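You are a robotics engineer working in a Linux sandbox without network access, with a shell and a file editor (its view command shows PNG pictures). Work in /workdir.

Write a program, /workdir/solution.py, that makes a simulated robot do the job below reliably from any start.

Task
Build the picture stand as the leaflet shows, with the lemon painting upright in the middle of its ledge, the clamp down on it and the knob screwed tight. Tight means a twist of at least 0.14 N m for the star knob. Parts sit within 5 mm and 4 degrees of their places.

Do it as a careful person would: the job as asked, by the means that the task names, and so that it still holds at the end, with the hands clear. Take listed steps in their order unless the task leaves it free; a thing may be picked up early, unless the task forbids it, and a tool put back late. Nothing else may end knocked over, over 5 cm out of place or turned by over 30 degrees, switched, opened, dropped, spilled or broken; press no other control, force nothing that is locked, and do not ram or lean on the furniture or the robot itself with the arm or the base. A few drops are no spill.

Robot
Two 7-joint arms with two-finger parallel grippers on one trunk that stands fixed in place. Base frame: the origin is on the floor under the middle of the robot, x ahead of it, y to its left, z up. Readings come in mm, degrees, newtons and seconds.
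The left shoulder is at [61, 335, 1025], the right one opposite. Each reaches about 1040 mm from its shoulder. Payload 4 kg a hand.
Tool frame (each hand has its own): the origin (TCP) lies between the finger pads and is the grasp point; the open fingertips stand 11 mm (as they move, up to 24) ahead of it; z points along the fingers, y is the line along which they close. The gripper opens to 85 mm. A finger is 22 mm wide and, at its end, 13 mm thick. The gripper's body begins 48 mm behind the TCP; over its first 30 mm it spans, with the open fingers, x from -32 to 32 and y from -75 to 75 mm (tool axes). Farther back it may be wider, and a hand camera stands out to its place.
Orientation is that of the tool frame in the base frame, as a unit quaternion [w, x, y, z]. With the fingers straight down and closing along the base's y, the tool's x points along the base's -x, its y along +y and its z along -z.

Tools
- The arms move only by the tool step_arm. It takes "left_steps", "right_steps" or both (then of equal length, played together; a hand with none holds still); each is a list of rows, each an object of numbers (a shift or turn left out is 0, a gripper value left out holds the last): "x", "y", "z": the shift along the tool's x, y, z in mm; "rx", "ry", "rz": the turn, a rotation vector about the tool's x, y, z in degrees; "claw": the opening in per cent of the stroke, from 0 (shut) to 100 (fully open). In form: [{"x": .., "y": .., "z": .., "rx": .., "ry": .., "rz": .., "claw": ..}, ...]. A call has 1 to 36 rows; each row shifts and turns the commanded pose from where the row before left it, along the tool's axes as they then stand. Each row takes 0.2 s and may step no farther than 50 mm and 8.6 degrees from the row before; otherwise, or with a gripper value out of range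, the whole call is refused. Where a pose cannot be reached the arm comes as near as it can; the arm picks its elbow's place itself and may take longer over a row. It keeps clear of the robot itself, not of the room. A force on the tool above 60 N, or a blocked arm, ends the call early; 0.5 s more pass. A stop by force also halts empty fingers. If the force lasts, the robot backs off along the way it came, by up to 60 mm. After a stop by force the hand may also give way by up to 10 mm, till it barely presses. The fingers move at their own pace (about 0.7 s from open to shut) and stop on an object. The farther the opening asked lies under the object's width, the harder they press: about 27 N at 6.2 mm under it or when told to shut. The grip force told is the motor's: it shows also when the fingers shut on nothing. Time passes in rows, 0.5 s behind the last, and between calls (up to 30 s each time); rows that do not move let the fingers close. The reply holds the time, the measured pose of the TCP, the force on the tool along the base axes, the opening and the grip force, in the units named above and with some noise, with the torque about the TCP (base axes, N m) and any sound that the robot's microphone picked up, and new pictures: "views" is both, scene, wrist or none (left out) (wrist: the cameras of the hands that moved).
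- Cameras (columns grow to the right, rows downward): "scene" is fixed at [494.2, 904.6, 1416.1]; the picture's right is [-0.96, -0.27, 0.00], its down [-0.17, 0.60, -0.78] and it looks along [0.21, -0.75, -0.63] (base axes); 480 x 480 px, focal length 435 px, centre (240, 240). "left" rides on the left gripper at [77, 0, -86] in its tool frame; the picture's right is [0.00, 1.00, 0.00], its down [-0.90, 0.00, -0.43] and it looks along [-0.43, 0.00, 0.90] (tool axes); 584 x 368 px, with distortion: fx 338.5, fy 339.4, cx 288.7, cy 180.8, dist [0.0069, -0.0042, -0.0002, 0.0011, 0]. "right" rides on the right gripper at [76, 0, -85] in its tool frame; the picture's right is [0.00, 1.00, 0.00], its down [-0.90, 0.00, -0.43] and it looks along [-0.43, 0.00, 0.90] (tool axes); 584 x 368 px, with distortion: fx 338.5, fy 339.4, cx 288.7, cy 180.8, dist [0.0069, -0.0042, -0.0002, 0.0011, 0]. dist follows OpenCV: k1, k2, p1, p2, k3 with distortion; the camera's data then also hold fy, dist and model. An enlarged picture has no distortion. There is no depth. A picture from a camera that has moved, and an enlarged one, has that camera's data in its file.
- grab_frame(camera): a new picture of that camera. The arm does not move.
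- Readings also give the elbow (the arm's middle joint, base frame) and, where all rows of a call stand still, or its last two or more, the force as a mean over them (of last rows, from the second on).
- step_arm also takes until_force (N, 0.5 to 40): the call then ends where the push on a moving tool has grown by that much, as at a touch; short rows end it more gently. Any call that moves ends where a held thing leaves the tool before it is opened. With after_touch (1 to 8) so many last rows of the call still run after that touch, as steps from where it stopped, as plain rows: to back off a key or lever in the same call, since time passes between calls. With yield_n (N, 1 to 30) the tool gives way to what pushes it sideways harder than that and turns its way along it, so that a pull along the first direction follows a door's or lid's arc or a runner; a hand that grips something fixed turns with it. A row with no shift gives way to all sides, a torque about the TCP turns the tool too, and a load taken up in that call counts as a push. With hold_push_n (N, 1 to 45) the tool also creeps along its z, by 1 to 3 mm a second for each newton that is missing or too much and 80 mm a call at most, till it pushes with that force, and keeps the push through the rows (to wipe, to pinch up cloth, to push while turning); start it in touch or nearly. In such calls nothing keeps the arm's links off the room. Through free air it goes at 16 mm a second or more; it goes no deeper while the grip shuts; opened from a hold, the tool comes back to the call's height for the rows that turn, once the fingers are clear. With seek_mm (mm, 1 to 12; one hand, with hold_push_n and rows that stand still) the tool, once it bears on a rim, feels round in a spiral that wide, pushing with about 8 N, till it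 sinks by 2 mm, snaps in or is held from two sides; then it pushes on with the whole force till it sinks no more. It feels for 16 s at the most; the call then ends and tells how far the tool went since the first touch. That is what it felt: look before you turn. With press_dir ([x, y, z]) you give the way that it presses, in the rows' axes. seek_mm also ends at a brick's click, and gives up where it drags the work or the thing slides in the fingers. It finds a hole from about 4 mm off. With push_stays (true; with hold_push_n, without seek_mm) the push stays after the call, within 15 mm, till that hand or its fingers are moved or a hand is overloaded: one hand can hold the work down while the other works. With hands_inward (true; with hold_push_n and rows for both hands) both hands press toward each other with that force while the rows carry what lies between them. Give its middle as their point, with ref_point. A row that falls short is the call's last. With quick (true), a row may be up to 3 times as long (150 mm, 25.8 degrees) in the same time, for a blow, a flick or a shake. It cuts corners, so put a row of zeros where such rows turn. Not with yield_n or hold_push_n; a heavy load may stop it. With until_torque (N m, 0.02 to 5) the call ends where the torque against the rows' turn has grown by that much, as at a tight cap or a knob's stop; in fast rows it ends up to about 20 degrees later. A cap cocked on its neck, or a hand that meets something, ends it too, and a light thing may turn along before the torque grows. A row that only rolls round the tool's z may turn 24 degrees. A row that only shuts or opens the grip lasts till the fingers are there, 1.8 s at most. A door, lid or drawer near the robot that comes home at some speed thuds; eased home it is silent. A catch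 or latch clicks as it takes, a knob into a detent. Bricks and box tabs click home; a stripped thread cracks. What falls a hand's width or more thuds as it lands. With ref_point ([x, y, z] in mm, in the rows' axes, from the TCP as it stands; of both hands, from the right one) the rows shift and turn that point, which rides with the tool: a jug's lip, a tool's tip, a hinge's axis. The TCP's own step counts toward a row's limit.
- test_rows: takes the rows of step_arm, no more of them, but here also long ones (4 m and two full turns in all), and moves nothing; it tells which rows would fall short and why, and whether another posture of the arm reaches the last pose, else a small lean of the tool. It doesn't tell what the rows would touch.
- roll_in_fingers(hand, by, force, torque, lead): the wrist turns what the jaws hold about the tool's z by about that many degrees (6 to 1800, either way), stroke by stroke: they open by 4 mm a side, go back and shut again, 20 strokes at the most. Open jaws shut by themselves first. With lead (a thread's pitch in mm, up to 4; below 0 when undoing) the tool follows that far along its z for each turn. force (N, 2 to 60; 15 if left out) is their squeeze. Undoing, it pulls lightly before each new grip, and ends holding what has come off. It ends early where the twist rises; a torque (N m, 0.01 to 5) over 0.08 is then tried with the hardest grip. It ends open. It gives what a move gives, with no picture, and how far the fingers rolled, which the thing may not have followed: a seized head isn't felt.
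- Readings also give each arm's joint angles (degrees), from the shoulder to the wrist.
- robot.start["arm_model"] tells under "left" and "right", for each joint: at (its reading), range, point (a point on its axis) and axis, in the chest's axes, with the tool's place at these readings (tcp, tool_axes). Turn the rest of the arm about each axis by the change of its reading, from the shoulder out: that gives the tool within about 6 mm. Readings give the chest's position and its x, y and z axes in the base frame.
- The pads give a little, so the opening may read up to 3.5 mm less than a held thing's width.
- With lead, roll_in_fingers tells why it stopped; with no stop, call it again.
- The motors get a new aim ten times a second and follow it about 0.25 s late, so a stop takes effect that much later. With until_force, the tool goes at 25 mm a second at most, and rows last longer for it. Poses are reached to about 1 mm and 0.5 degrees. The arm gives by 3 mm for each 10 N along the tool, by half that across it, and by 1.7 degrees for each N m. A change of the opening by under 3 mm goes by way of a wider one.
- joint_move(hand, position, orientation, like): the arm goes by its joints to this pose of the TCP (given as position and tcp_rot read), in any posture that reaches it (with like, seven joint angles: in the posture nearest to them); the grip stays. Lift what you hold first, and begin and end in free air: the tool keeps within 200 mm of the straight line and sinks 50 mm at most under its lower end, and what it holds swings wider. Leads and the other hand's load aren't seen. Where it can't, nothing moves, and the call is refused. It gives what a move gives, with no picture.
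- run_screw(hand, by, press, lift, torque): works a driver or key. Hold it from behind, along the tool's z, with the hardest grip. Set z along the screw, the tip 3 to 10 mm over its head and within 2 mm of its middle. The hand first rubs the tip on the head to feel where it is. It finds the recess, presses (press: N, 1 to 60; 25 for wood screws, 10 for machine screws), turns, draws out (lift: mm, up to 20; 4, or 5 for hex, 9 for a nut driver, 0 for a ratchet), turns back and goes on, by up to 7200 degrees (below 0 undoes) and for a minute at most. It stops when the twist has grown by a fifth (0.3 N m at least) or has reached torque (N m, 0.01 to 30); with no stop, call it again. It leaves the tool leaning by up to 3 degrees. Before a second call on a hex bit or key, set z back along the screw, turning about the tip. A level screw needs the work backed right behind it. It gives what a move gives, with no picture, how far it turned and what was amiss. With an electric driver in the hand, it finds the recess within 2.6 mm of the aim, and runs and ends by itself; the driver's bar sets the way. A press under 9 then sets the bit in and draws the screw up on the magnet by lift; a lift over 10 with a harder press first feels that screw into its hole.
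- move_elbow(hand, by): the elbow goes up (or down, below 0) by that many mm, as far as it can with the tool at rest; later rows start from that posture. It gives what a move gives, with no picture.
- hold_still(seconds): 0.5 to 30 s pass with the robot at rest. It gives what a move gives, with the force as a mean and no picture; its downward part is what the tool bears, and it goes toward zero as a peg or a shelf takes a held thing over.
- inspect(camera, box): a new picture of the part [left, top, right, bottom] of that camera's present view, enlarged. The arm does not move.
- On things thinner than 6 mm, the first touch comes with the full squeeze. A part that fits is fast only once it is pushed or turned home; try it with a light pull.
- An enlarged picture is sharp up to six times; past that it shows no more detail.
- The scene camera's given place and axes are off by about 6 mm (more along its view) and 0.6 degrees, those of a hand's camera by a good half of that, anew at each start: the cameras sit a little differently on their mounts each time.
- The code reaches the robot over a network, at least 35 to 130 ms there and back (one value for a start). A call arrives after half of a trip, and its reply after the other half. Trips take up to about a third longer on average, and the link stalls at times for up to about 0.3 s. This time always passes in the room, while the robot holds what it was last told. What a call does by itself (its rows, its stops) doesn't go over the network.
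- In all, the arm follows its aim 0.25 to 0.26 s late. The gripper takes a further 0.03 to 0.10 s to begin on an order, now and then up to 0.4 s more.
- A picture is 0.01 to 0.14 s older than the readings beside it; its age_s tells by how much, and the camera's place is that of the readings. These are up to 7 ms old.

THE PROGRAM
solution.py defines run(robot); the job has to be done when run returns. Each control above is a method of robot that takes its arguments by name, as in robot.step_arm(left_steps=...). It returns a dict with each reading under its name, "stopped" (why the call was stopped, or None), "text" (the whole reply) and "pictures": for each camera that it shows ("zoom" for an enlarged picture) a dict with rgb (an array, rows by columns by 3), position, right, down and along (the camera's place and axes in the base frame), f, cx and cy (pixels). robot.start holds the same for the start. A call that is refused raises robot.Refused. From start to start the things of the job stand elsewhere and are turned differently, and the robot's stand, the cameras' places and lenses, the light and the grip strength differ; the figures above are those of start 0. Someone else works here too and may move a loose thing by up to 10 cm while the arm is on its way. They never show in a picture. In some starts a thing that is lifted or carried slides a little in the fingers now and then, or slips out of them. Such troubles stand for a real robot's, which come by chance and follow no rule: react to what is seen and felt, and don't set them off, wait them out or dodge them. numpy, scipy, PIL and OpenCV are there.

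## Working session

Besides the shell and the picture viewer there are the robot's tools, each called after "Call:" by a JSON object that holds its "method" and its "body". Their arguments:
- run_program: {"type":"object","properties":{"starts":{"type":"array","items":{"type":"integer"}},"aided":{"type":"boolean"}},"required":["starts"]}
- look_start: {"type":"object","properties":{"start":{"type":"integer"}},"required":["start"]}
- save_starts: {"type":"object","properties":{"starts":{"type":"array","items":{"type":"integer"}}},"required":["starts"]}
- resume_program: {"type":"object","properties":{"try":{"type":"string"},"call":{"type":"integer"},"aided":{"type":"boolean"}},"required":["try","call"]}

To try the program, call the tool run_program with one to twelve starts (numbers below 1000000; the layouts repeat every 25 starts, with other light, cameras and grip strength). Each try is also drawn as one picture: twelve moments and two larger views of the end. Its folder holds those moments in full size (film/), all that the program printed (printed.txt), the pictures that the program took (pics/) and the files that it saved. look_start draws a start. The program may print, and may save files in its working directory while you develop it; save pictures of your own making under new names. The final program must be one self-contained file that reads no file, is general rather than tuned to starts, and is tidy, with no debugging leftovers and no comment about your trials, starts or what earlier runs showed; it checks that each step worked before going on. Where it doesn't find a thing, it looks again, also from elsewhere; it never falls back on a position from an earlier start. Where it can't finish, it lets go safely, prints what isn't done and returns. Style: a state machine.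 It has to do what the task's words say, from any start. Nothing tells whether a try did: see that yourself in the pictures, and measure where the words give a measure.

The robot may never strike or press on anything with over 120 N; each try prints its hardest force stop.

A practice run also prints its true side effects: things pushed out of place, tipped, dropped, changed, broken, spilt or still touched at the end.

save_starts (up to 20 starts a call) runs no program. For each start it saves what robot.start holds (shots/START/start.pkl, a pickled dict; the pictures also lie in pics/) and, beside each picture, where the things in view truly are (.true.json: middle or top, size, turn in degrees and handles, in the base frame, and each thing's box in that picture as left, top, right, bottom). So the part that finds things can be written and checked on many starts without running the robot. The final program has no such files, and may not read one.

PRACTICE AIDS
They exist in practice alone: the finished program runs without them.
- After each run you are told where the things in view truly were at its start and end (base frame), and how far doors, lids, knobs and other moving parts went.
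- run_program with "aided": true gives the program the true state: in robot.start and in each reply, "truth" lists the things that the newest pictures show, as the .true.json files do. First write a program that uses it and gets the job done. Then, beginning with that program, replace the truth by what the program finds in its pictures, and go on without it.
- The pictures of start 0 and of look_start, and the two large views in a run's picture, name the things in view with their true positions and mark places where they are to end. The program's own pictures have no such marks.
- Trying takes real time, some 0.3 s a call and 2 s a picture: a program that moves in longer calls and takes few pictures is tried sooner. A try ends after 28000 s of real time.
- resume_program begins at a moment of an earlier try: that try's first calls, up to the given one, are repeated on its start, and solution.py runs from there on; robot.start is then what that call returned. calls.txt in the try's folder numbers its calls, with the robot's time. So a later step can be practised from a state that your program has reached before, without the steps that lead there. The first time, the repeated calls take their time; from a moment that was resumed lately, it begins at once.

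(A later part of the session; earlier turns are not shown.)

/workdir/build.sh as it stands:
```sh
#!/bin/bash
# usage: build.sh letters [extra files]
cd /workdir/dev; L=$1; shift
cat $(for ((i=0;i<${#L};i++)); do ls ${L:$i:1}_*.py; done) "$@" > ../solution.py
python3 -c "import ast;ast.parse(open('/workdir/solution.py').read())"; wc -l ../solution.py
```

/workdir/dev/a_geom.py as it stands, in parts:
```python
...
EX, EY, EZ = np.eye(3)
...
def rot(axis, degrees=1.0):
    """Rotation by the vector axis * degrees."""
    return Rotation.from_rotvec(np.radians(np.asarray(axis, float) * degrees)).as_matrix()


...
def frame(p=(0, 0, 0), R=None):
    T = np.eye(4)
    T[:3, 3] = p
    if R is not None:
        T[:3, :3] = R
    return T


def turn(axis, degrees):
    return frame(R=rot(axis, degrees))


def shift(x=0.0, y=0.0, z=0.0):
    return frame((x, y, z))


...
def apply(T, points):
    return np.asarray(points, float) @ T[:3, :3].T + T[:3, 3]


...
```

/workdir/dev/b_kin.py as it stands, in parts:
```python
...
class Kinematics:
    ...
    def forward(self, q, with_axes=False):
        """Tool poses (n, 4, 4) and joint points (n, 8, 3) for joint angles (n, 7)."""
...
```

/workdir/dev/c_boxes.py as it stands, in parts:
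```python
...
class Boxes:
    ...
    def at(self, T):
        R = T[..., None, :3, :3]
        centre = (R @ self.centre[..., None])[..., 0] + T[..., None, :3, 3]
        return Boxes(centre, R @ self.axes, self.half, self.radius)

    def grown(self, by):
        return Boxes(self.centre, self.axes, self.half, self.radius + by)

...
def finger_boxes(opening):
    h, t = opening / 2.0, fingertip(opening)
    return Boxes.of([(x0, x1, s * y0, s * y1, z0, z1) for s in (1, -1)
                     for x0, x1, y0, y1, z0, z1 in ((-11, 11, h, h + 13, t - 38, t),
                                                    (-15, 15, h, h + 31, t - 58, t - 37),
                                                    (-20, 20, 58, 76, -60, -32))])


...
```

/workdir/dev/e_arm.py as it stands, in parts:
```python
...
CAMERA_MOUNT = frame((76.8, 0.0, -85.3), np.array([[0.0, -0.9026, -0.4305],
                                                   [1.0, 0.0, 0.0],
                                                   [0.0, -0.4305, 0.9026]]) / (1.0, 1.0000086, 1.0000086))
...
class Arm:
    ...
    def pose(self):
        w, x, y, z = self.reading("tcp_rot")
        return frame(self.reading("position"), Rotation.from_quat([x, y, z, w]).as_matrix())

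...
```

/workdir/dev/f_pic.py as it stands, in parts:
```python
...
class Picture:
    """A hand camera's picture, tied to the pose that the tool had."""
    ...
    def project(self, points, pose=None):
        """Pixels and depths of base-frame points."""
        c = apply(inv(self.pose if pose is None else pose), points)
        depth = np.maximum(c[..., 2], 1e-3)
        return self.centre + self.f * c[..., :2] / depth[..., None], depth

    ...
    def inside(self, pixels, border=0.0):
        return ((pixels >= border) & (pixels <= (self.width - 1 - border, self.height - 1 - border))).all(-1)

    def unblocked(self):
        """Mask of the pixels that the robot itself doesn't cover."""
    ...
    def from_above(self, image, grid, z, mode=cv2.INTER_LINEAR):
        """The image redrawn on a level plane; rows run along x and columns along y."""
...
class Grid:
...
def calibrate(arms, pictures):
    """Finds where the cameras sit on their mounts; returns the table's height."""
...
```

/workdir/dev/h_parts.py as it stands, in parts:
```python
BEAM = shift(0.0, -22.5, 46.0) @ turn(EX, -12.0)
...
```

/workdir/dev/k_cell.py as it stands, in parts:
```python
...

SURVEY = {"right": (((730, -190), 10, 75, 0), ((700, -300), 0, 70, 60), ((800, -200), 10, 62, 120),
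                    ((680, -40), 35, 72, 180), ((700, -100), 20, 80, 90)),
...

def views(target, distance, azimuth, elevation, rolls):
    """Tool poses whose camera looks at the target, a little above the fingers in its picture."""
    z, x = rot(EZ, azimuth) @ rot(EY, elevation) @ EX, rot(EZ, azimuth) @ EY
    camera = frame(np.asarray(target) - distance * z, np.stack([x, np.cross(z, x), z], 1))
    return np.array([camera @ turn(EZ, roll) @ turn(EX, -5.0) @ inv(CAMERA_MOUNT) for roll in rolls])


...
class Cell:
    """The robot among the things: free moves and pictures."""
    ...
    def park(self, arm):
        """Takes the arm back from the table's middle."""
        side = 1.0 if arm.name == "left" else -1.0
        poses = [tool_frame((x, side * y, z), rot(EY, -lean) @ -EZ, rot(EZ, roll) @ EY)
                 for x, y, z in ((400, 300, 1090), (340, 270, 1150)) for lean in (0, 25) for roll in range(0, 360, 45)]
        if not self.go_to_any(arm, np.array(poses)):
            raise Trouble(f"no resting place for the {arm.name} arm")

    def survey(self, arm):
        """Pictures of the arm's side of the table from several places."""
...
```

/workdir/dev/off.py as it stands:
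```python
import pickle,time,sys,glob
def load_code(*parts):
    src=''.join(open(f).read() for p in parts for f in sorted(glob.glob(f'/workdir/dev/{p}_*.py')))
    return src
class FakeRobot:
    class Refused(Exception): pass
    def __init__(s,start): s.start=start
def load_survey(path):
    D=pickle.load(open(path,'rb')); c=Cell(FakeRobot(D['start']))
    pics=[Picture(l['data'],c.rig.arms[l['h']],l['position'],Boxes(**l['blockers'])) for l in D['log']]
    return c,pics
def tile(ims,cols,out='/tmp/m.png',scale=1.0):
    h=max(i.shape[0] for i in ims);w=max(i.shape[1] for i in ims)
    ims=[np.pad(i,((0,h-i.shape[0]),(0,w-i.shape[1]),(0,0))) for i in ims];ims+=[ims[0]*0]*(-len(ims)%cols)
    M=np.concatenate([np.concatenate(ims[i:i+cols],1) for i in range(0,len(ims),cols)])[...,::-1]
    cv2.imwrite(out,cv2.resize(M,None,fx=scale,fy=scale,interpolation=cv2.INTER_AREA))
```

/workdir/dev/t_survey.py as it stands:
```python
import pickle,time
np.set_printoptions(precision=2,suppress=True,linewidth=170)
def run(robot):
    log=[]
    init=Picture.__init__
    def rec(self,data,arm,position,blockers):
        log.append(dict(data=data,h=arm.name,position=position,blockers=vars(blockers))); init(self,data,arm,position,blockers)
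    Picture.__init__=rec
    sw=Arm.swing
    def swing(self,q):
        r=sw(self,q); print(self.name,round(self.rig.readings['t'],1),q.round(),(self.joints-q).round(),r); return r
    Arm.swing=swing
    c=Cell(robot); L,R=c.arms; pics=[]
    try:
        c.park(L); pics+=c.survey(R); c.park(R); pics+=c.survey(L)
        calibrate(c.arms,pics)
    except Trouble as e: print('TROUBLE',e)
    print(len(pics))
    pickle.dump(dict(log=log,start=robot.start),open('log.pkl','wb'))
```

View /tmp/m.png

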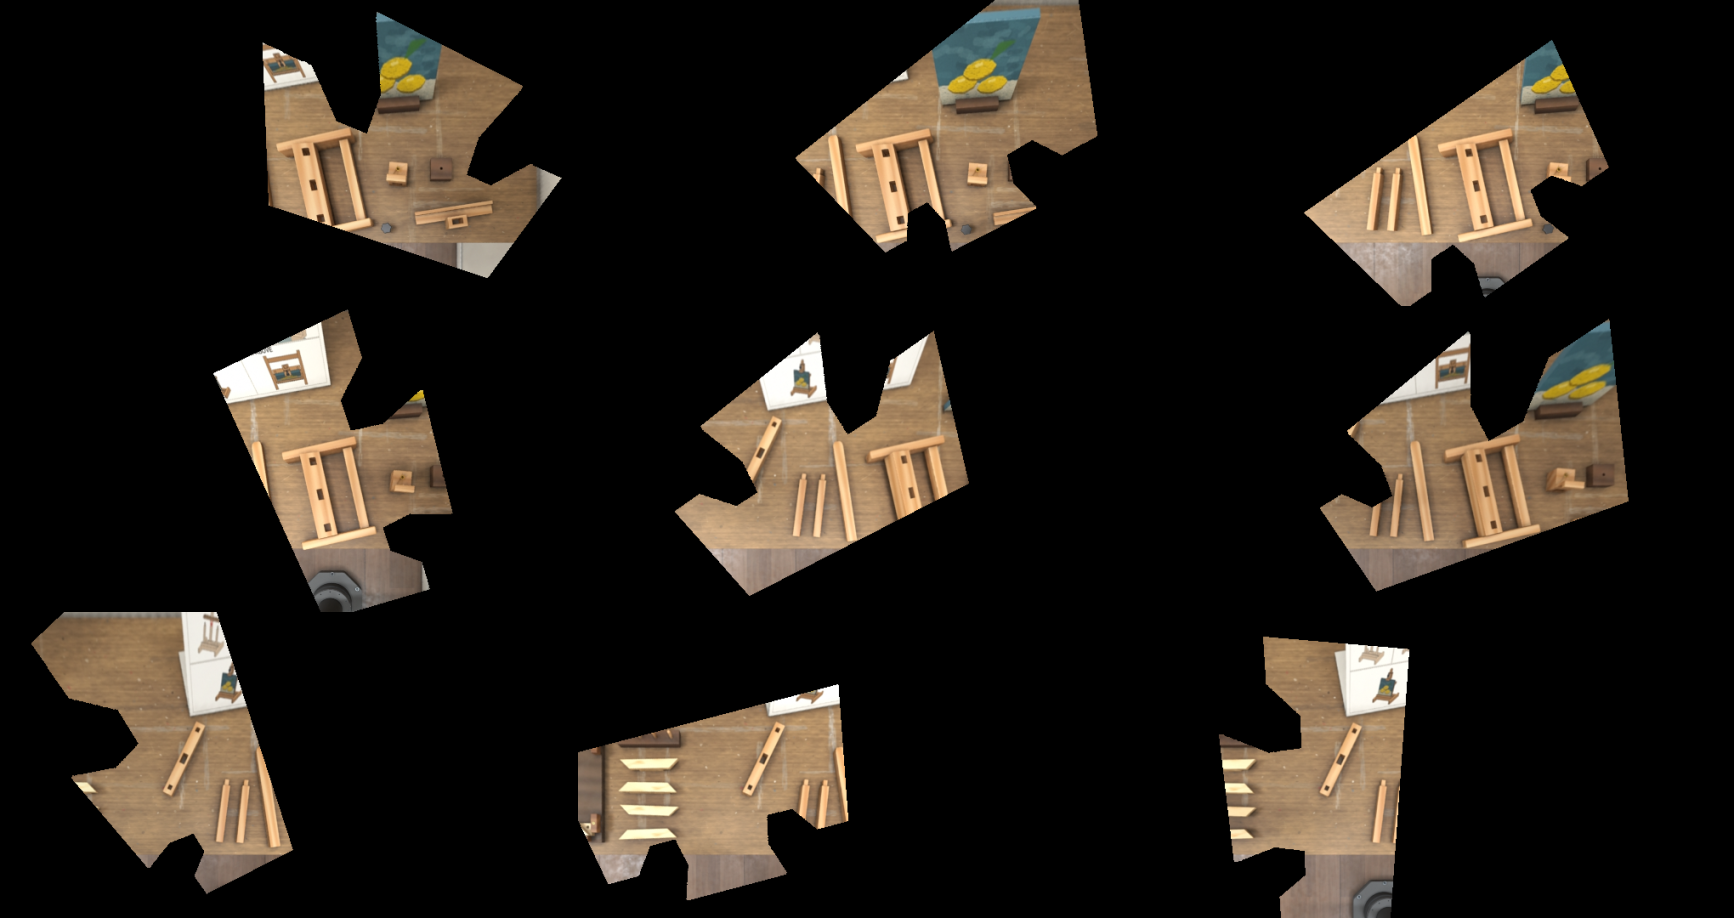

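```bash
cd /workdir; python3 - <<'E'
import re
s=open('dev/k_cell.py').read()
a=s.index('SURVEY =');b=s.index('def views')
s=s[:a]+'''SURVEY = {"right": (((730, -110), 20, 76, 90), ((700, -400), -40, 66, 140), ((760, -300), -5, 70, 180),
                    ((730, -40), 30, 70, 200), ((730, -300), 0, 76, 270)),
          "left": (((720, 430), 5, 76, 90), ((740, 490), 20, 70, 160), ((760, 260), -10, 70, 180),
                   ((720, 60), -35, 70, 210), ((730, 200), -10, 76, 270))}


'''+s[b:]
open('dev/k_cell.py','w').write(s)
E
cat >> dev/off.py <<'E'
def teleport(c):
    def travel(arm,q):
        T=arm.kin.forward(q)[0][0]; x,y,z,w=Rotation.from_matrix(T[:3,:3]).as_quat()
        c.rig.readings.update({arm.name+'_position':T[:3,3],arm.name+'_tcp_rot':[w,x,y,z],arm.name+'_joint angles':q}); arm.aim=T
    c.travel=travel
E
cat > /tmp/t3.py <<'E'
exec(open('/workdir/dev/off.py').read()); exec(load_code(*'abcdefghik'))
np.set_printoptions(precision=0,suppress=True,linewidth=170)
c=Cell(FakeRobot(pickle.load(open('shots/0/start.pkl','rb')))); teleport(c)
def picture(arm):
    C=arm.pose@CAMERA_MOUNT; print(arm.name,arm.joints)
    return Picture(dict(rgb=np.zeros((368,584,3),np.uint8),f=338.5,cx=289,cy=181,right=C[:3,0],down=C[:3,1],along=C[:3,2]),arm,arm.pose[:3,3],finger_boxes(85).at(arm.pose).grown(2))
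c.picture=picture; L,R=c.arms
c.park(L); pics=c.survey(R); c.park(R); pics+=c.survey(L)
g=Grid(400,1200,-800,900,4)
n=sum((p.from_above(p.unblocked(),g,750)>0)*1 for p in pics)
print('    ',*[f'{y:4d}' for y in range(850,-800,-50)])
for x in range(1150,400,-50): print(f'{x:4d}',*[f'{n[(x-400)//4,(y+800)//4]:4d}' for y in range(850,-800,-50)])
E
python3 /tmp/t3.py
```

```text
right [  2.  38.  -0.  50. -24.  85. 111.]
right [ 17.   6.  -0. 115.  48.  33. -49.]
right [ 10.   9.   0. 109.  24.  24. -34.]
right [ 25.  13.  -0. 104.   9.  24. -23.]
right [  19.   33.   -0.   59.   24.   82. -114.]
left [   7.   30.   -0.   65.   24.   77. -108.]
left [  1.  12.  -0. 105.  37.  34. -69.]
left [  1.   9.   0. 109. -15.  23.  21.]
left [  1.  19.  -0.  95. -41.  47.  89.]
left [ -5.  33.  -0.  59. -24.  80. 110.]
      850  800  750  700  650  600  550  500  450  400  350  300  250  200  150  100   50    0  -50 -100 -150 -200 -250 -300 -350 -400 -450 -500 -550 -600 -650 -700 -750
1150    0    0    0    1    1    1    1    1    1    2    2    3    3    2    3    3    3    3    2    3    2    1    1    1    1    1    1    1    0    0    0    0    0
1100    0    0    0    0    1    1    1    1    2    2    2    3    4    4    3    3    3    3    2    2    1    1    1    1    1    1    1    1    0    0    0    0    0
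1050    0    0    0    0    1    2    2    2    2    2    3    2    4    4    3    3    3    3    3    1    0    1    1    1    1    1    1    1    0    0    0    0    0
1000    0    0    0    0    1    2    3    3    3    3    3    3    3    4    3    4    4    4    4    2    1    2    1    1    2    1    1    1    0    0    0    0    0
 950    0    0    0    0    1    3    3    3    4    3    3    3    4    5    5    4    6    6    5    3    2    2    3    4    4    2    2    2    2    2    2    2    2
 900    0    0    0    0    2    3    3    3    5    5    4    4    5    6    7    5    6    7    6    5    4    4    5    5    5    3    3    3    2    2    2    2    1
 850    0    0    0    1    1    3    3    3    5    5    5    5    5    6    7    6    6    7    6    7    6    5    5    5    5    3    3    3    2    2    2    2    1
 800    0    0    1    1    1    3    3    3    4    5    5    5    4    5    6    5    6    7    6    7    6    5    5    5    5    3    3    2    2    2    2    2    1
 750    0    1    1    1    1    3    3    3    4    5    6    5    5    5    5    5    6    7    6    7    6    5    5    5    5    4    3    2    2    2    2    1    1
 700    1    1    1    1    1    3    3    3    3    4    6    6    5    5    5    4    6    5    6    7    6    5    5    5    5    4    3    2    2    2    2    1    1
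 650    1    1    1    1    1    3    2    2    3    4    5    6    6    5    5    4    6    5    5    6    5    4    4    4    4    3    2    1    2    2    2    1    1
 600    1    1    1    1    1    1    2    2    2    3    4    5    6    5    3    2    4    4    5    5    5    4    2    3    3    3    2    1    1    1    0    1    1
 550    0    0    1    1    1    1    1    1    2    3    3    3    4    4    2    1    2    4    4    4    4    4    3    3    3    3    2    1    0    0    0    0    1
 500    0    0    0    1    1    1    1    1    2    2    2    2    3    3    1    1    2    2    3    3    3    3    2    4    4    3    2    1    0    0    0    0    0
 450    0    0    0    0    1    1    1    1    1    2    2    2    1    1    1    1    2    1    2    2    3    3    2    2    2    2    2    1    0    0    0    0    0
```

```bash
cd /workdir; sed -i 's/"left": (((720, 430), 5, 76, 90), ((740, 490), 20, 70, 160), ((760, 260), -10, 70, 180),/"left": (((700, 470), 5, 76, 90), ((690, 520), 15, 72, 165), ((720, 260), -10, 72, 180),/; s/((730, -110), 20, 76, 90), ((700, -400), -40, 66, 140), ((760, -300), -5, 70, 180),/((730, -110), 20, 76, 90), ((680, -400), -40, 66, 140), ((720, -310), -5, 72, 180),/' dev/k_cell.py; python3 /tmp/t3.py | tail -12; sed -i '/^    sw=Arm.swing/,/^    Arm.swing=swing/d' dev/t_survey.py; ./build.sh abcdefghik t_survey.py
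```

```text
1000    0    0    0    1    1    2    2    1    2    2    2    2    3    4    3    3    3    3    3    1    0    1    1    1    2    1    1    1    0    0    0    0    0
 950    0    0    0    1    1    2    2    3    4    3    3    3    4    4    3    3    5    5    5    3    2    2    3    4    3    1    1    1    0    0    1    1    1
 900    0    0    0    0    1    3    3    3    5    5    4    4    5    6    5    5    6    7    5    4    3    3    4    4    4    3    3    3    2    2    2    2    2
 850    0    0    0    0    2    3    3    3    5    5    5    5    5    6    6    5    6    7    6    7    6    5    5    5    5    3    3    3    2    2    2    2    1
 800    0    0    1    1    2    3    3    3    4    5    5    5    5    6    5    5    6    7    6    7    6    5    5    5    5    3    3    2    2    2    2    2    1
 750    0    1    1    1    2    3    3    3    4    5    6    6    6    6    5    5    6    7    6    7    7    5    5    5    5    4    3    2    2    2    2    2    1
 700    1    1    1    1    2    3    3    3    4    4    6    5    5    6    4    4    6    5    6    7    6    5    5    5    5    4    3    2    2    2    2    2    1
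 650    1    1    1    1    2    3    3    2    3    4    5    5    5    5    4    4    6    5    6    7    6    4    4    4    4    3    3    2    2    2    2    1    1
 600    1    1    1    1    1    2    2    2    2    3    4    4    5    5    3    3    5    5    5    6    5    5    3    3    3    3    2    1    2    2    2    1    1
 550    1    1    1    1    1    2    2    2    2    3    2    4    4    4    2    1    2    4    4    4    4    4    3    3    3    3    2    1    0    1    1    1    1
 500    0    1    1    1    0    1    2    2    3    3    3    3    3    3    1    1    2    2    4    3    4    4    3    4    4    3    2    1    0    0    0    0    1
 450    0    0    1    1    0    1    1    2    2    2    2    1    1    2    1    1    2    1    2    2    3    3    3    3    2    2    2    1    0    0    0    0    0
1278 ../solution.py
```

Call:
{"method": "run_program", "body": {"starts": [0,1,2,3,4,5,6,7,8,9,10,11]}}

```text
start 0: the program ran to its end; ended at 72 s after 33 calls; force stops 0; side effects: none; picture: runs/009_start0/film.png
truly, at the start (base frame, mm): stand base middle [713.0, 56.0, 766.0], turned -11.0 degrees; long mast middle [672.0, 232.0, 747.0], turned -92.0 degrees; side post middle [661.0, 292.0, 748.0], turned -95.0 degrees; side post middle [606.0, 347.0, 748.0], turned -92.0 degrees; canvas ledge middle [595.0, -270.0, 758.0], turned -88.0 degrees; top rail middle [642.0, 502.0, 749.0], turned -27.0 degrees; lemon painting middle [870.0, -208.0, 826.0], turned -115.0 degrees; canvas clamp middle [712.0, -145.0, 769.0], turned 10.0 degrees; star knob middle [601.0, -101.0, 761.0], turned 94.0 degrees; knob block middle [695.0, -295.0, 749.0], turned -90.0 degrees
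truly, at the end (base frame, mm): stand base middle [713.0, 56.0, 766.0], turned -11.0 degrees; long mast middle [672.0, 232.0, 747.0], turned -92.0 degrees; side post middle [661.0, 292.0, 748.0], turned -95.0 degrees; side post middle [606.0, 347.0, 748.0], turned -92.0 degrees; canvas ledge middle [595.0, -270.0, 758.0], turned -88.0 degrees; top rail middle [642.0, 502.0, 749.0], turned -27.0 degrees; lemon painting middle [870.0, -208.0, 826.0], turned -115.0 degrees; canvas clamp middle [712.0, -145.0, 769.0], turned 10.0 degrees; star knob middle [601.0, -101.0, 761.0], turned 94.0 degrees; knob block middle [695.0, -295.0, 749.0], turned -90.0 degrees
table 0.695073223365827 0.3187550549702827 [-2.22 -1.32  2.88  0.15  0.    0.12  2.51  1.33 -8.74  0.01  0.38  0.14  0.  ]
10

start 1: the program ran to its end; ended at 70 s after 32 calls; force stops 0; side effects: none; picture: runs/009_start1/film.png
truly, at the start (base frame, mm): stand base middle [690.0, 91.0, 766.0], turned -26.0 degrees; long mast middle [695.0, 286.0, 747.0], turned -85.0 degrees; side post middle [640.0, 341.0, 748.0], turned -88.0 degrees; side post middle [637.0, 435.0, 748.0], turned -101.0 degrees; canvas ledge middle [596.0, -228.0, 758.0], turned -84.0 degrees; top rail middle [638.0, 534.0, 749.0], turned -4.0 degrees; lemon painting middle [828.0, -186.0, 826.0], turned -87.0 degrees; canvas clamp middle [695.0, -134.0, 769.0], turned -34.0 degrees; star knob middle [713.0, -346.0, 761.0], turned 102.0 degrees; knob block middle [695.0, -245.0, 749.0], turned -90.0 degrees; painting rest middle [828.0, -186.0, 751.0], turned -87.0 degrees
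truly, at the end (base frame, mm): stand base middle [690.0, 91.0, 766.0], turned -26.0 degrees; long mast middle [695.0, 286.0, 747.0], turned -85.0 degrees; side post middle [640.0, 341.0, 748.0], turned -88.0 degrees; side post middle [637.0, 435.0, 748.0], turned -101.0 degrees; canvas ledge middle [596.0, -228.0, 758.0], turned -84.0 degrees; top rail middle [638.0, 534.0, 749.0], turned -4.0 degrees; lemon painting middle [828.0, -186.0, 826.0], turned -87.0 degrees; canvas clamp middle [695.0, -134.0, 769.0], turned -34.0 degrees; star knob middle [713.0, -346.0, 761.0], turned 102.0 degrees; leaflet middle [1020.0, 264.0, 873.0], turned -85.0 degrees
table -0.24264504971489845 0.2351651021325348 [ 0.77 -3.05 -3.93 -0.11  0.37 -0.15  1.28 -2.61 -0.56  0.09  0.27  0.15 -0.  ]
10

start 2: the program ran to its end; ended at 68 s after 32 calls; force stops 0; side effects: none; picture: runs/009_start2/film.png
truly, at the start (base frame, mm): stand base middle [672.0, 65.0, 766.0], turned 166.0 degrees; long mast middle [671.0, 261.0, 747.0], turned -92.0 degrees; side post middle [708.0, 357.0, 748.0], turned -88.0 degrees; side post middle [629.0, 416.0, 748.0], turned -86.0 degrees; canvas ledge middle [545.0, -230.0, 758.0], turned 91.0 degrees; top rail middle [653.0, 488.0, 749.0], turned -3.0 degrees; lemon painting middle [795.0, -235.0, 826.0], turned -88.0 degrees; canvas clamp middle [903.0, -125.0, 769.0], turned -107.0 degrees; star knob middle [685.0, -161.0, 761.0], turned -3.0 degrees; knob block middle [695.0, -245.0, 749.0], turned -90.0 degrees
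truly, at the end (base frame, mm): stand base middle [672.0, 65.0, 766.0], turned 166.0 degrees; long mast middle [671.0, 261.0, 747.0], turned -92.0 degrees; side post middle [708.0, 357.0, 748.0], turned -88.0 degrees; side post middle [629.0, 416.0, 748.0], turned -86.0 degrees; canvas ledge middle [545.0, -230.0, 758.0], turned 91.0 degrees; top rail middle [653.0, 488.0, 749.0], turned -3.0 degrees; lemon painting middle [795.0, -235.0, 826.0], turned -88.0 degrees; canvas clamp middle [903.0, -125.0, 769.0], turned -107.0 degrees; star knob middle [685.0, -161.0, 761.0], turned -3.0 degrees; leaflet middle [960.0, 229.0, 873.0], turned -84.0 degrees
table 0.586954678802109 0.25692685380411506 [-2.2  -1.85 -2.72 -0.01  0.2   0.33  1.71  3.96  3.23  0.06  0.17 -0.31  0.  ]
10

start 3: the program ran to its end; ended at 78 s after 33 calls; force stops 0; side effects: none; picture: runs/009_start3/film.png
truly, at the start (base frame, mm): stand base middle [693.0, -74.0, 766.0], turned -167.0 degrees; long mast middle [702.0, 117.0, 747.0], turned -82.0 degrees; side post middle [660.0, 188.0, 748.0], turned -96.0 degrees; side post middle [662.0, 245.0, 748.0], turned -97.0 degrees; canvas ledge middle [607.0, -433.0, 758.0], turned 99.0 degrees; top rail middle [808.0, 357.0, 749.0], turned 154.0 degrees; lemon painting middle [952.0, -272.0, 826.0], turned -85.0 degrees; canvas clamp middle [724.0, -273.0, 769.0], turned -95.0 degrees; star knob middle [575.0, -243.0, 761.0], turned -48.0 degrees
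truly, at the end (base frame, mm): stand base middle [693.0, -74.0, 766.0], turned -167.0 degrees; long mast middle [702.0, 117.0, 747.0], turned -82.0 degrees; side post middle [660.0, 188.0, 748.0], turned -96.0 degrees; side post middle [662.0, 245.0, 748.0], turned -97.0 degrees; canvas ledge middle [607.0, -433.0, 758.0], turned 99.0 degrees; top rail middle [808.0, 357.0, 749.0], turned 154.0 degrees; lemon painting middle [952.0, -272.0, 826.0], turned -85.0 degrees; canvas clamp middle [724.0, -273.0, 769.0], turned -95.0 degrees; star knob middle [575.0, -243.0, 761.0], turned -48.0 degrees
table 0.09715126565717684 0.21794398878765012 [ 1.93 -0.37 -5.56 -0.15 -0.1  -0.11  2.74  0.38 -6.16  0.05 -0.38 -0.12  0.  ]
10

start 4: the program ran to its end; ended at 72 s after 32 calls; force stops 0; side effects: none; picture: runs/009_start4/film.png
truly, at the start (base frame, mm): stand base middle [636.0, 96.0, 766.0], turned -99.0 degrees; long mast middle [649.0, 295.0, 747.0], turned -93.0 degrees; side post middle [592.0, 350.0, 748.0], turned -94.0 degrees; side post middle [638.0, 396.0, 748.0], turned -91.0 degrees; canvas ledge middle [581.0, -263.0, 758.0], turned -94.0 degrees; top rail middle [680.0, 544.0, 749.0], turned -71.0 degrees; lemon painting middle [880.0, -168.0, 826.0], turned -92.0 degrees; canvas clamp middle [708.0, -125.0, 769.0], turned -50.0 degrees; star knob middle [621.0, -104.0, 761.0], turned 137.0 degrees; knob block middle [695.0, -245.0, 749.0], turned -90.0 degrees
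truly, at the end (base frame, mm): stand base middle [636.0, 96.0, 766.0], turned -99.0 degrees; long mast middle [649.0, 295.0, 747.0], turned -93.0 degrees; side post middle [592.0, 350.0, 748.0], turned -94.0 degrees; side post middle [638.0, 396.0, 748.0], turned -91.0 degrees; canvas ledge middle [581.0, -263.0, 758.0], turned -94.0 degrees; top rail middle [680.0, 544.0, 749.0], turned -71.0 degrees; lemon painting middle [880.0, -168.0, 826.0], turned -92.0 degrees; canvas clamp middle [708.0, -125.0, 769.0], turned -50.0 degrees; star knob middle [621.0, -104.0, 761.0], turned 137.0 degrees; leaflet middle [1024.0, 266.0, 873.0], turned -86.0 degrees
table -1.2193425374709472 0.286234805240856 [ 0.54 -0.81  2.79 -0.19  0.18  0.01  3.66  2.72 -5.82 -0.15  0.07  0.12 -0.01]
10

start 5: the program ran to its end; ended at 73 s after 33 calls; force stops 0; side effects: none; picture: runs/009_start5/film.png
truly, at the start (base frame, mm): stand base middle [657.0, 0.0, 766.0], turned -90.0 degrees; long mast middle [676.0, 203.0, 747.0], turned -90.0 degrees; side post middle [670.0, 248.0, 748.0], turned -89.0 degrees; side post middle [663.0, 293.0, 748.0], turned -90.0 degrees; canvas ledge middle [575.0, -283.0, 758.0], turned 91.0 degrees; top rail middle [712.0, 391.0, 749.0], turned -154.0 degrees; lemon painting middle [907.0, -229.0, 826.0], turned -57.0 degrees; canvas clamp middle [822.0, -14.0, 769.0], turned -82.0 degrees; star knob middle [523.0, -64.0, 761.0], turned 6.0 degrees
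truly, at the end (base frame, mm): stand base middle [657.0, 0.0, 766.0], turned -90.0 degrees; long mast middle [676.0, 203.0, 747.0], turned -90.0 degrees; side post middle [670.0, 248.0, 748.0], turned -89.0 degrees; side post middle [663.0, 293.0, 748.0], turned -90.0 degrees; canvas ledge middle [575.0, -283.0, 758.0], turned 91.0 degrees; top rail middle [712.0, 391.0, 749.0], turned -154.0 degrees; lemon painting middle [907.0, -229.0, 826.0], turned -57.0 degrees; canvas clamp middle [822.0, -14.0, 769.0], turned -82.0 degrees; star knob middle [523.0, -64.0, 761.0], turned 6.0 degrees; leaflet middle [985.0, 192.0, 873.0], turned -92.0 degrees
table -0.05907689736833867 0.30616006915760724 [ 2.11 -1.36 -8.99  0.02 -0.04 -0.02  3.09  0.13 -5.34 -0.54 -0.28 -0.49 -0.  ]
10

start 6: the program ran to its end; ended at 71 s after 32 calls; force stops 0; side effects: none; picture: runs/009_start6/film.png
truly, at the start (base frame, mm): stand base middle [738.0, 118.0, 766.0], turned 0.0 degrees; long mast middle [711.0, 275.0, 747.0], turned -97.0 degrees; side post middle [670.0, 354.0, 748.0], turned -87.0 degrees; side post middle [703.0, 394.0, 748.0], turned -90.0 degrees; canvas ledge middle [627.0, -272.0, 758.0], turned -97.0 degrees; top rail middle [708.0, 488.0, 749.0], turned -24.0 degrees; lemon painting middle [897.0, -216.0, 826.0], turned -78.0 degrees; canvas clamp middle [743.0, -130.0, 769.0], turned -154.0 degrees; star knob middle [723.0, -349.0, 761.0], turned 115.0 degrees; knob block middle [745.0, -245.0, 749.0], turned -90.0 degrees
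truly, at the end (base frame, mm): stand base middle [738.0, 118.0, 766.0], turned 0.0 degrees; long mast middle [711.0, 275.0, 747.0], turned -97.0 degrees; side post middle [670.0, 354.0, 748.0], turned -87.0 degrees; side post middle [703.0, 394.0, 748.0], turned -90.0 degrees; canvas ledge middle [627.0, -272.0, 758.0], turned -97.0 degrees; top rail middle [708.0, 488.0, 749.0], turned -24.0 degrees; lemon painting middle [897.0, -216.0, 826.0], turned -78.0 degrees; canvas clamp middle [743.0, -130.0, 769.0], turned -154.0 degrees; star knob middle [723.0, -349.0, 761.0], turned 115.0 degrees
table -0.15133374613398992 0.204088343974893 [ 3.54 -0.96 -0.66 -0.11 -0.18  0.12 -1.83 -0.2   5.19 -0.45  0.04  0.12 -0.  ]
10

start 7: the program ran to its end; ended at 68 s after 32 calls; force stops 0; side effects: none; picture: runs/009_start7/film.png
truly, at the start (base frame, mm): stand base middle [727.0, 139.0, 766.0], turned -175.0 degrees; long mast middle [719.0, 322.0, 747.0], turned -95.0 degrees; side post middle [662.0, 382.0, 748.0], turned -92.0 degrees; side post middle [736.0, 471.0, 748.0], turned -122.0 degrees; canvas ledge middle [572.0, -116.0, 758.0], turned -90.0 degrees; top rail middle [808.0, 595.0, 749.0], turned 6.0 degrees; lemon painting middle [840.0, -158.0, 826.0], turned -123.0 degrees; canvas clamp middle [675.0, -68.0, 769.0], turned 164.0 degrees; star knob middle [727.0, -292.0, 761.0], turned 158.0 degrees; knob block middle [695.0, -195.0, 749.0], turned -90.0 degrees
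truly, at the end (base frame, mm): stand base middle [727.0, 139.0, 766.0], turned -175.0 degrees; long mast middle [719.0, 322.0, 747.0], turned -95.0 degrees; side post middle [662.0, 382.0, 748.0], turned -92.0 degrees; side post middle [736.0, 471.0, 748.0], turned -122.0 degrees; canvas ledge middle [572.0, -116.0, 758.0], turned -90.0 degrees; top rail middle [808.0, 595.0, 749.0], turned 6.0 degrees; lemon painting middle [840.0, -158.0, 826.0], turned -123.0 degrees; canvas clamp middle [675.0, -68.0, 769.0], turned 164.0 degrees; star knob middle [727.0, -292.0, 761.0], turned 158.0 degrees; leaflet middle [1022.0, 318.0, 873.0], turned -81.0 degrees
table 0.41179810775618897 0.2990132821598752 [-0.04  0.83 -1.16  0.19  0.16 -0.1   1.95 -7.17  1.06 -0.21  0.03  0.23  0.  ]
10

start 8: the program ran to its end; ended at 74 s after 33 calls; force stops 0; side effects: none; picture: runs/009_start8/film.png
truly, at the start (base frame, mm): stand base middle [661.0, 98.0, 766.0], turned -178.0 degrees; long mast middle [672.0, 244.0, 747.0], turned -91.0 degrees; side post middle [615.0, 306.0, 748.0], turned -92.0 degrees; side post middle [620.0, 380.0, 748.0], turned -89.0 degrees; canvas ledge middle [533.0, -236.0, 758.0], turned 94.0 degrees; top rail middle [698.0, 492.0, 749.0], turned 179.0 degrees; lemon painting middle [894.0, -154.0, 826.0], turned -103.0 degrees; canvas clamp middle [635.0, -382.0, 769.0], turned -116.0 degrees; star knob middle [619.0, -176.0, 761.0], turned 124.0 degrees; knob block middle [695.0, -295.0, 749.0], turned -90.0 degrees
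truly, at the end (base frame, mm): stand base middle [661.0, 98.0, 766.0], turned -178.0 degrees; long mast middle [672.0, 244.0, 747.0], turned -91.0 degrees; side post middle [615.0, 306.0, 748.0], turned -92.0 degrees; side post middle [620.0, 380.0, 748.0], turned -89.0 degrees; canvas ledge middle [533.0, -236.0, 758.0], turned 94.0 degrees; top rail middle [698.0, 492.0, 749.0], turned 179.0 degrees; lemon painting middle [894.0, -154.0, 826.0], turned -103.0 degrees; canvas clamp middle [635.0, -382.0, 769.0], turned -116.0 degrees; star knob middle [619.0, -176.0, 761.0], turned 124.0 degrees; leaflet middle [1009.0, 241.0, 873.0], turned -99.0 degrees
table -0.18226598156325438 0.25307461004169646 [ 1.18  1.42 -3.43  0.45  0.11 -0.1   1.53  1.79 -1.97 -0.27 -0.24 -0.29 -0.  ]
10

start 9: the program ran to its end; ended at 73 s after 32 calls; force stops 0; side effects: none; picture: runs/009_start9/film.png
truly, at the start (base frame, mm): stand base middle [732.0, 110.0, 766.0], turned 9.0 degrees; long mast middle [731.0, 273.0, 747.0], turned -89.0 degrees; side post middle [674.0, 339.0, 748.0], turned -104.0 degrees; side post middle [662.0, 412.0, 748.0], turned -92.0 degrees; canvas ledge middle [598.0, -170.0, 758.0], turned 93.0 degrees; top rail middle [720.0, 538.0, 749.0], turned -48.0 degrees; lemon painting middle [883.0, -190.0, 826.0], turned -59.0 degrees; canvas clamp middle [779.0, -335.0, 769.0], turned 171.0 degrees; star knob middle [722.0, -127.0, 761.0], turned -115.0 degrees; knob block middle [745.0, -245.0, 749.0], turned -90.0 degrees
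truly, at the end (base frame, mm): stand base middle [732.0, 110.0, 766.0], turned 9.0 degrees; long mast middle [731.0, 273.0, 747.0], turned -89.0 degrees; side post middle [674.0, 339.0, 748.0], turned -104.0 degrees; side post middle [662.0, 412.0, 748.0], turned -92.0 degrees; canvas ledge middle [598.0, -170.0, 758.0], turned 93.0 degrees; top rail middle [720.0, 538.0, 749.0], turned -48.0 degrees; lemon painting middle [883.0, -190.0, 826.0], turned -59.0 degrees; canvas clamp middle [779.0, -335.0, 769.0], turned 171.0 degrees; star knob middle [722.0, -127.0, 761.0], turned -115.0 degrees
table -0.20321700822481617 0.291083766737088 [ 0.3   0.42  1.3  -0.14 -0.07  0.21  1.27  0.6  -7.67 -0.06  0.02 -0.04 -0.  ]
10

start 10: the program ran to its end; ended at 71 s after 33 calls; force stops 0; side effects: none; picture: runs/009_start10/film.png
truly, at the start (base frame, mm): stand base middle [628.0, 52.0, 766.0], turned -92.0 degrees; long mast middle [690.0, 250.0, 747.0], turned -90.0 degrees; side post middle [646.0, 303.0, 748.0], turned -96.0 degrees; side post middle [640.0, 353.0, 748.0], turned -88.0 degrees; canvas ledge middle [573.0, -278.0, 758.0], turned -79.0 degrees; top rail middle [641.0, 487.0, 749.0], turned -136.0 degrees; lemon painting middle [811.0, -231.0, 826.0], turned -85.0 degrees; canvas clamp middle [806.0, 63.0, 769.0], turned 39.0 degrees; star knob middle [588.0, -129.0, 761.0], turned 154.0 degrees; knob block middle [695.0, -295.0, 749.0], turned -90.0 degrees
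truly, at the end (base frame, mm): stand base middle [628.0, 52.0, 766.0], turned -92.0 degrees; long mast middle [690.0, 250.0, 747.0], turned -90.0 degrees; side post middle [646.0, 303.0, 748.0], turned -96.0 degrees; side post middle [640.0, 353.0, 748.0], turned -88.0 degrees; canvas ledge middle [573.0, -278.0, 758.0], turned -79.0 degrees; top rail middle [641.0, 487.0, 749.0], turned -136.0 degrees; lemon painting middle [811.0, -231.0, 826.0], turned -85.0 degrees; canvas clamp middle [806.0, 63.0, 769.0], turned 39.0 degrees; star knob middle [588.0, -129.0, 761.0], turned 154.0 degrees; leaflet middle [1021.0, 263.0, 873.0], turned -92.0 degrees
table 0.3986129264228456 0.32345400978823136 [ 3.8   0.68  1.18  0.1   0.14  0.23  2.72 -2.65  1.35 -0.11 -0.29  0.16  0.  ]
10

start 11: the program ran to its end; ended at 80 s after 33 calls; force stops 0; side effects: none; picture: runs/009_start11/film.png
truly, at the start (base frame, mm): stand base middle [649.0, -91.0, 766.0], turned -92.0 degrees; long mast middle [664.0, 112.0, 747.0], turned -99.0 degrees; side post middle [729.0, 207.0, 748.0], turned -87.0 degrees; side post middle [672.0, 287.0, 748.0], turned -65.0 degrees; canvas ledge middle [573.0, -370.0, 758.0], turned 111.0 degrees; top rail middle [700.0, 379.0, 749.0], turned -2.0 degrees; lemon painting middle [841.0, -236.0, 826.0], turned -82.0 degrees; canvas clamp middle [813.0, -440.0, 769.0], turned -46.0 degrees; star knob middle [688.0, -313.0, 761.0], turned 151.0 degrees; knob block middle [695.0, -395.0, 749.0], turned -90.0 degrees; painting rest middle [841.0, -236.0, 751.0], turned -82.0 degrees
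truly, at the end (base frame, mm): stand base middle [649.0, -91.0, 766.0], turned -92.0 degrees; long mast middle [664.0, 112.0, 747.0], turned -99.0 degrees; side post middle [729.0, 207.0, 748.0], turned -87.0 degrees; side post middle [672.0, 287.0, 748.0], turned -65.0 degrees; canvas ledge middle [573.0, -370.0, 758.0], turned 111.0 degrees; top rail middle [700.0, 379.0, 749.0], turned -2.0 degrees; lemon painting middle [841.0, -236.0, 826.0], turned -82.0 degrees; canvas clamp middle [813.0, -440.0, 769.0], turned -46.0 degrees; star knob middle [688.0, -313.0, 761.0], turned 151.0 degrees; leaflet middle [961.0, 267.0, 873.0], turned -94.0 degrees
table -0.27688031337345875 0.37828042524546124 [ 1.76 -0.96 -1.76  0.28 -0.37  0.17  1.2   0.14 -2.88 -0.02 -0.04  0.03 -0.  ]
10
```

```bash
cd /workdir; cat >> dev/off.py <<'E'
def true_poses(things,table=740):
    out={};LIE=turn(EX,-90)
    for t in things:
        n=t['name'].split()[-1];x,y,z=t['centre'];F=frame((x,y,table),rot(EZ,t['yaw']))
        if n=='post': n='right post' if 'right post' not in out else 'left post'; out[n]=F@shift(0,-90.5,8)@LIE
        elif n=='mast': out[n]=F@shift(0,-145,7)@LIE
        elif n=='ledge': out[n]=F@shift(y=13.7)
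        elif n=='clamp': out[n]=F@shift(0,-23,16.4)@LIE
        elif n=='painting': out[n]=F@shift(z=6); out['rest']=F
        elif n in('base','rail','knob','block'): out[n]=F
    return out
def layout(s):
    import json
    T={}
    for c in ['scene','left','right']:
        for t in json.load(open(f'/workdir/shots/{s}/pics/000_{c}.true.json'))['things']: T[(t['name'],tuple(t['centre']))]=t
    P=true_poses(sorted(T.values(),key=lambda t:t['centre'][1]))
    if 'block' not in P: P['block']=frame({3:(745,-395,740),5:(695,-295,740)}[s],rot(EZ,-90))
    return P
def surveyed(s):
    import os
    c,pics=load_survey(f'/workdir/runs/009_start{s}/log.pkl'); f=f'/tmp/cal{s}.pkl'
    if not os.path.exists(f): calibrate(c.arms,pics); pickle.dump([a.mount for a in c.arms],open(f,'wb'))
    for a,m in zip(c.arms,pickle.load(open(f,'rb'))): a.mount=m
    return c,pics
E
cat > /tmp/t4.py <<'E'
exec(open('/workdir/dev/off.py').read()); exec(load_code(*'abcdefghik'))
np.set_printoptions(precision=2,suppress=True,linewidth=170)
S={}
for s in range(12):
    c,pics=surveyed(s); P=layout(s); g=Grid(560,900,-420,600,8)
    ap=lambda n,p: apply(P[n],p); b=P['block'][:3,3]
    spots={'beam':ap('base',apply(BEAM,[(45,0,0),(-45,0,0)])),'runner':ap('base',[(125,50,38),(-125,-60,38)]),'mast':ap('mast',[(0,-7,60),(0,-7,220)]),'rail':ap('rail',[(50,0,18),(-50,0,18)]),
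     'ledge':ap('ledge',[(60,-20,13),(-60,-20,13)]),'clamp':ap('clamp',[(15,-16.5,42),(-15,-16.5,42)]),'knob':ap('knob',[(0,0,42.7)]),'block':ap('block',[(15,15,19)]),'rest':ap('rest',[(0,-24,22)]),
     'ptop':ap('painting',[(0,0,160),(50,0,160)]),'pfront':ap('painting',[(70,-8.6,130),(-70,-8.6,130)]),'lemon':ap('painting',[(-35,-8.6,48),(35,-8.6,48)]),'band':ap('painting',[(-85,-8.6,12),(85,-8.6,12)]),
     'floor':np.array([(b[0]-240,y,740) for y in (-200,100,300,500)]),'wall':np.array([(x,b[1]-300,740) for x in (600,700,800)]),
     'table':np.array([(x,b[1]-240,740) for x in (600,700,800)]+[(x,b[1]+1000,740) for x in (600,700,800)])}
    for p in pics:
        m=p.from_above(p.unblocked(),g,740,cv2.INTER_NEAREST)>0; t=np.median(p.from_above(p.tone,g,740)[m],0)
        U=p.unblocked(); im=cv2.blur(p.tone,(3,3))
        for k,v in spots.items():
            px,_=p.project(v)
            for u in px[p.inside(px,3)].round().astype(int):
                if U[u[1],u[0]]:
                    r=im[u[1],u[0]]/t; S.setdefault(k,[]).append((r.mean(),r[2]/r[0],r[1]/r[0]))
for k,v in S.items(): print(f'{k:7s}',len(v),*np.percentile(v,[3,15,50,85,97],axis=0).T)
E
python3 /tmp/t4.py | grep -v '^table -\?[0-9]\.' | tail -18
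```

```text
Traceback (most recent call last):
  File "/tmp/t4.py", line 13, in <module>
    m=p.from_above(p.unblocked(),g,740,cv2.INTER_NEAREST)>0; t=np.median(p.from_above(p.tone,g,740)[m],0)
                   ~~~~~~~~~~~^^
  File "<string>", line 623, in unblocked
  File "<string>", line 601, in project
  File "<string>", line 597, in pose
ValueError: setting an array element with a sequence. The requested array has an inhomogeneous shape after 1 dimensions. The detected shape was (3,) + inhomogeneous part.
```

```bash
cd /workdir; sed -i "s#/tmp/cal{s}.pkl#/workdir/runs/009_start{s}_mounts.pkl#; s#/workdir/runs/009_start{s}_mounts.pkl#/tmp/mounts9_{s}.pkl#" dev/off.py; python3 /tmp/t4.py | tail -16
```

```text
beam    112 [1.13 1.16 1.21 1.26 1.29] [0.92 0.93 0.97 1.01 1.04] [0.97 0.98 0.99 1.02 1.05]
runner  102 [1.16 1.19 1.25 1.3  1.33] [0.95 0.97 1.01 1.05 1.1 ] [0.98 0.99 1.01 1.04 1.1 ]
ledge   82 [1.07 1.13 1.19 1.24 1.28] [0.93 0.94 0.97 1.   1.02] [0.97 0.98 0.99 1.   1.01]
clamp   126 [1.08 1.14 1.19 1.24 1.26] [0.91 0.93 0.95 0.99 1.02] [0.96 0.97 0.99 1.   1.04]
knob    56 [0.67 0.73 0.82 0.98 1.09] [1.24 1.27 1.29 1.3  1.32] [1.09 1.11 1.11 1.12 1.13]
block   56 [0.73 0.85 0.9  0.93 0.95] [0.95 1.   1.01 1.04 1.05] [0.96 0.97 0.98 0.99 1.01]
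rest    57 [0.74 0.77 0.81 0.85 0.87] [0.97 0.98 1.   1.01 1.02] [0.97 0.97 0.98 0.98 0.99]
ptop    34 [1.04 1.05 1.08 1.1  1.11] [1.54 1.57 1.6  1.62 1.64] [1.3  1.32 1.33 1.33 1.34]
pfront  51 [0.78 0.81 0.87 0.93 0.97] [1.55 1.59 1.63 1.68 1.71] [1.33 1.34 1.36 1.4  1.41]
lemon   92 [0.83 0.86 0.92 0.97 1.03] [0.43 0.45 0.48 0.52 0.56] [1.   1.   1.01 1.02 1.03]
band    115 [0.88 0.94 1.01 1.07 1.13] [1.13 1.15 1.18 1.2  1.21] [1.08 1.08 1.09 1.1  1.11]
floor   94 [0.89 0.93 0.98 1.04 1.18] [1.12 1.14 1.16 1.31 1.34] [1.02 1.03 1.04 1.13 1.13]
wall    70 [0.95 1.01 1.06 1.1  1.12] [0.97 1.19 1.21 1.23 1.24] [0.99 1.08 1.09 1.1  1.1 ]
table   124 [0.72 0.89 0.95 0.99 1.03] [0.96 0.97 0.98 1.01 1.03] [0.98 0.99 0.99 1.   1.  ]
mast    120 [1.12 1.13 1.17 1.25 1.29] [0.9  0.91 0.93 1.01 1.05] [0.96 0.96 0.98 1.01 1.05]
rail    82 [1.19 1.2  1.24 1.27 1.28] [0.98 0.99 1.01 1.04 1.08] [0.99 1.   1.01 1.03 1.07]
```

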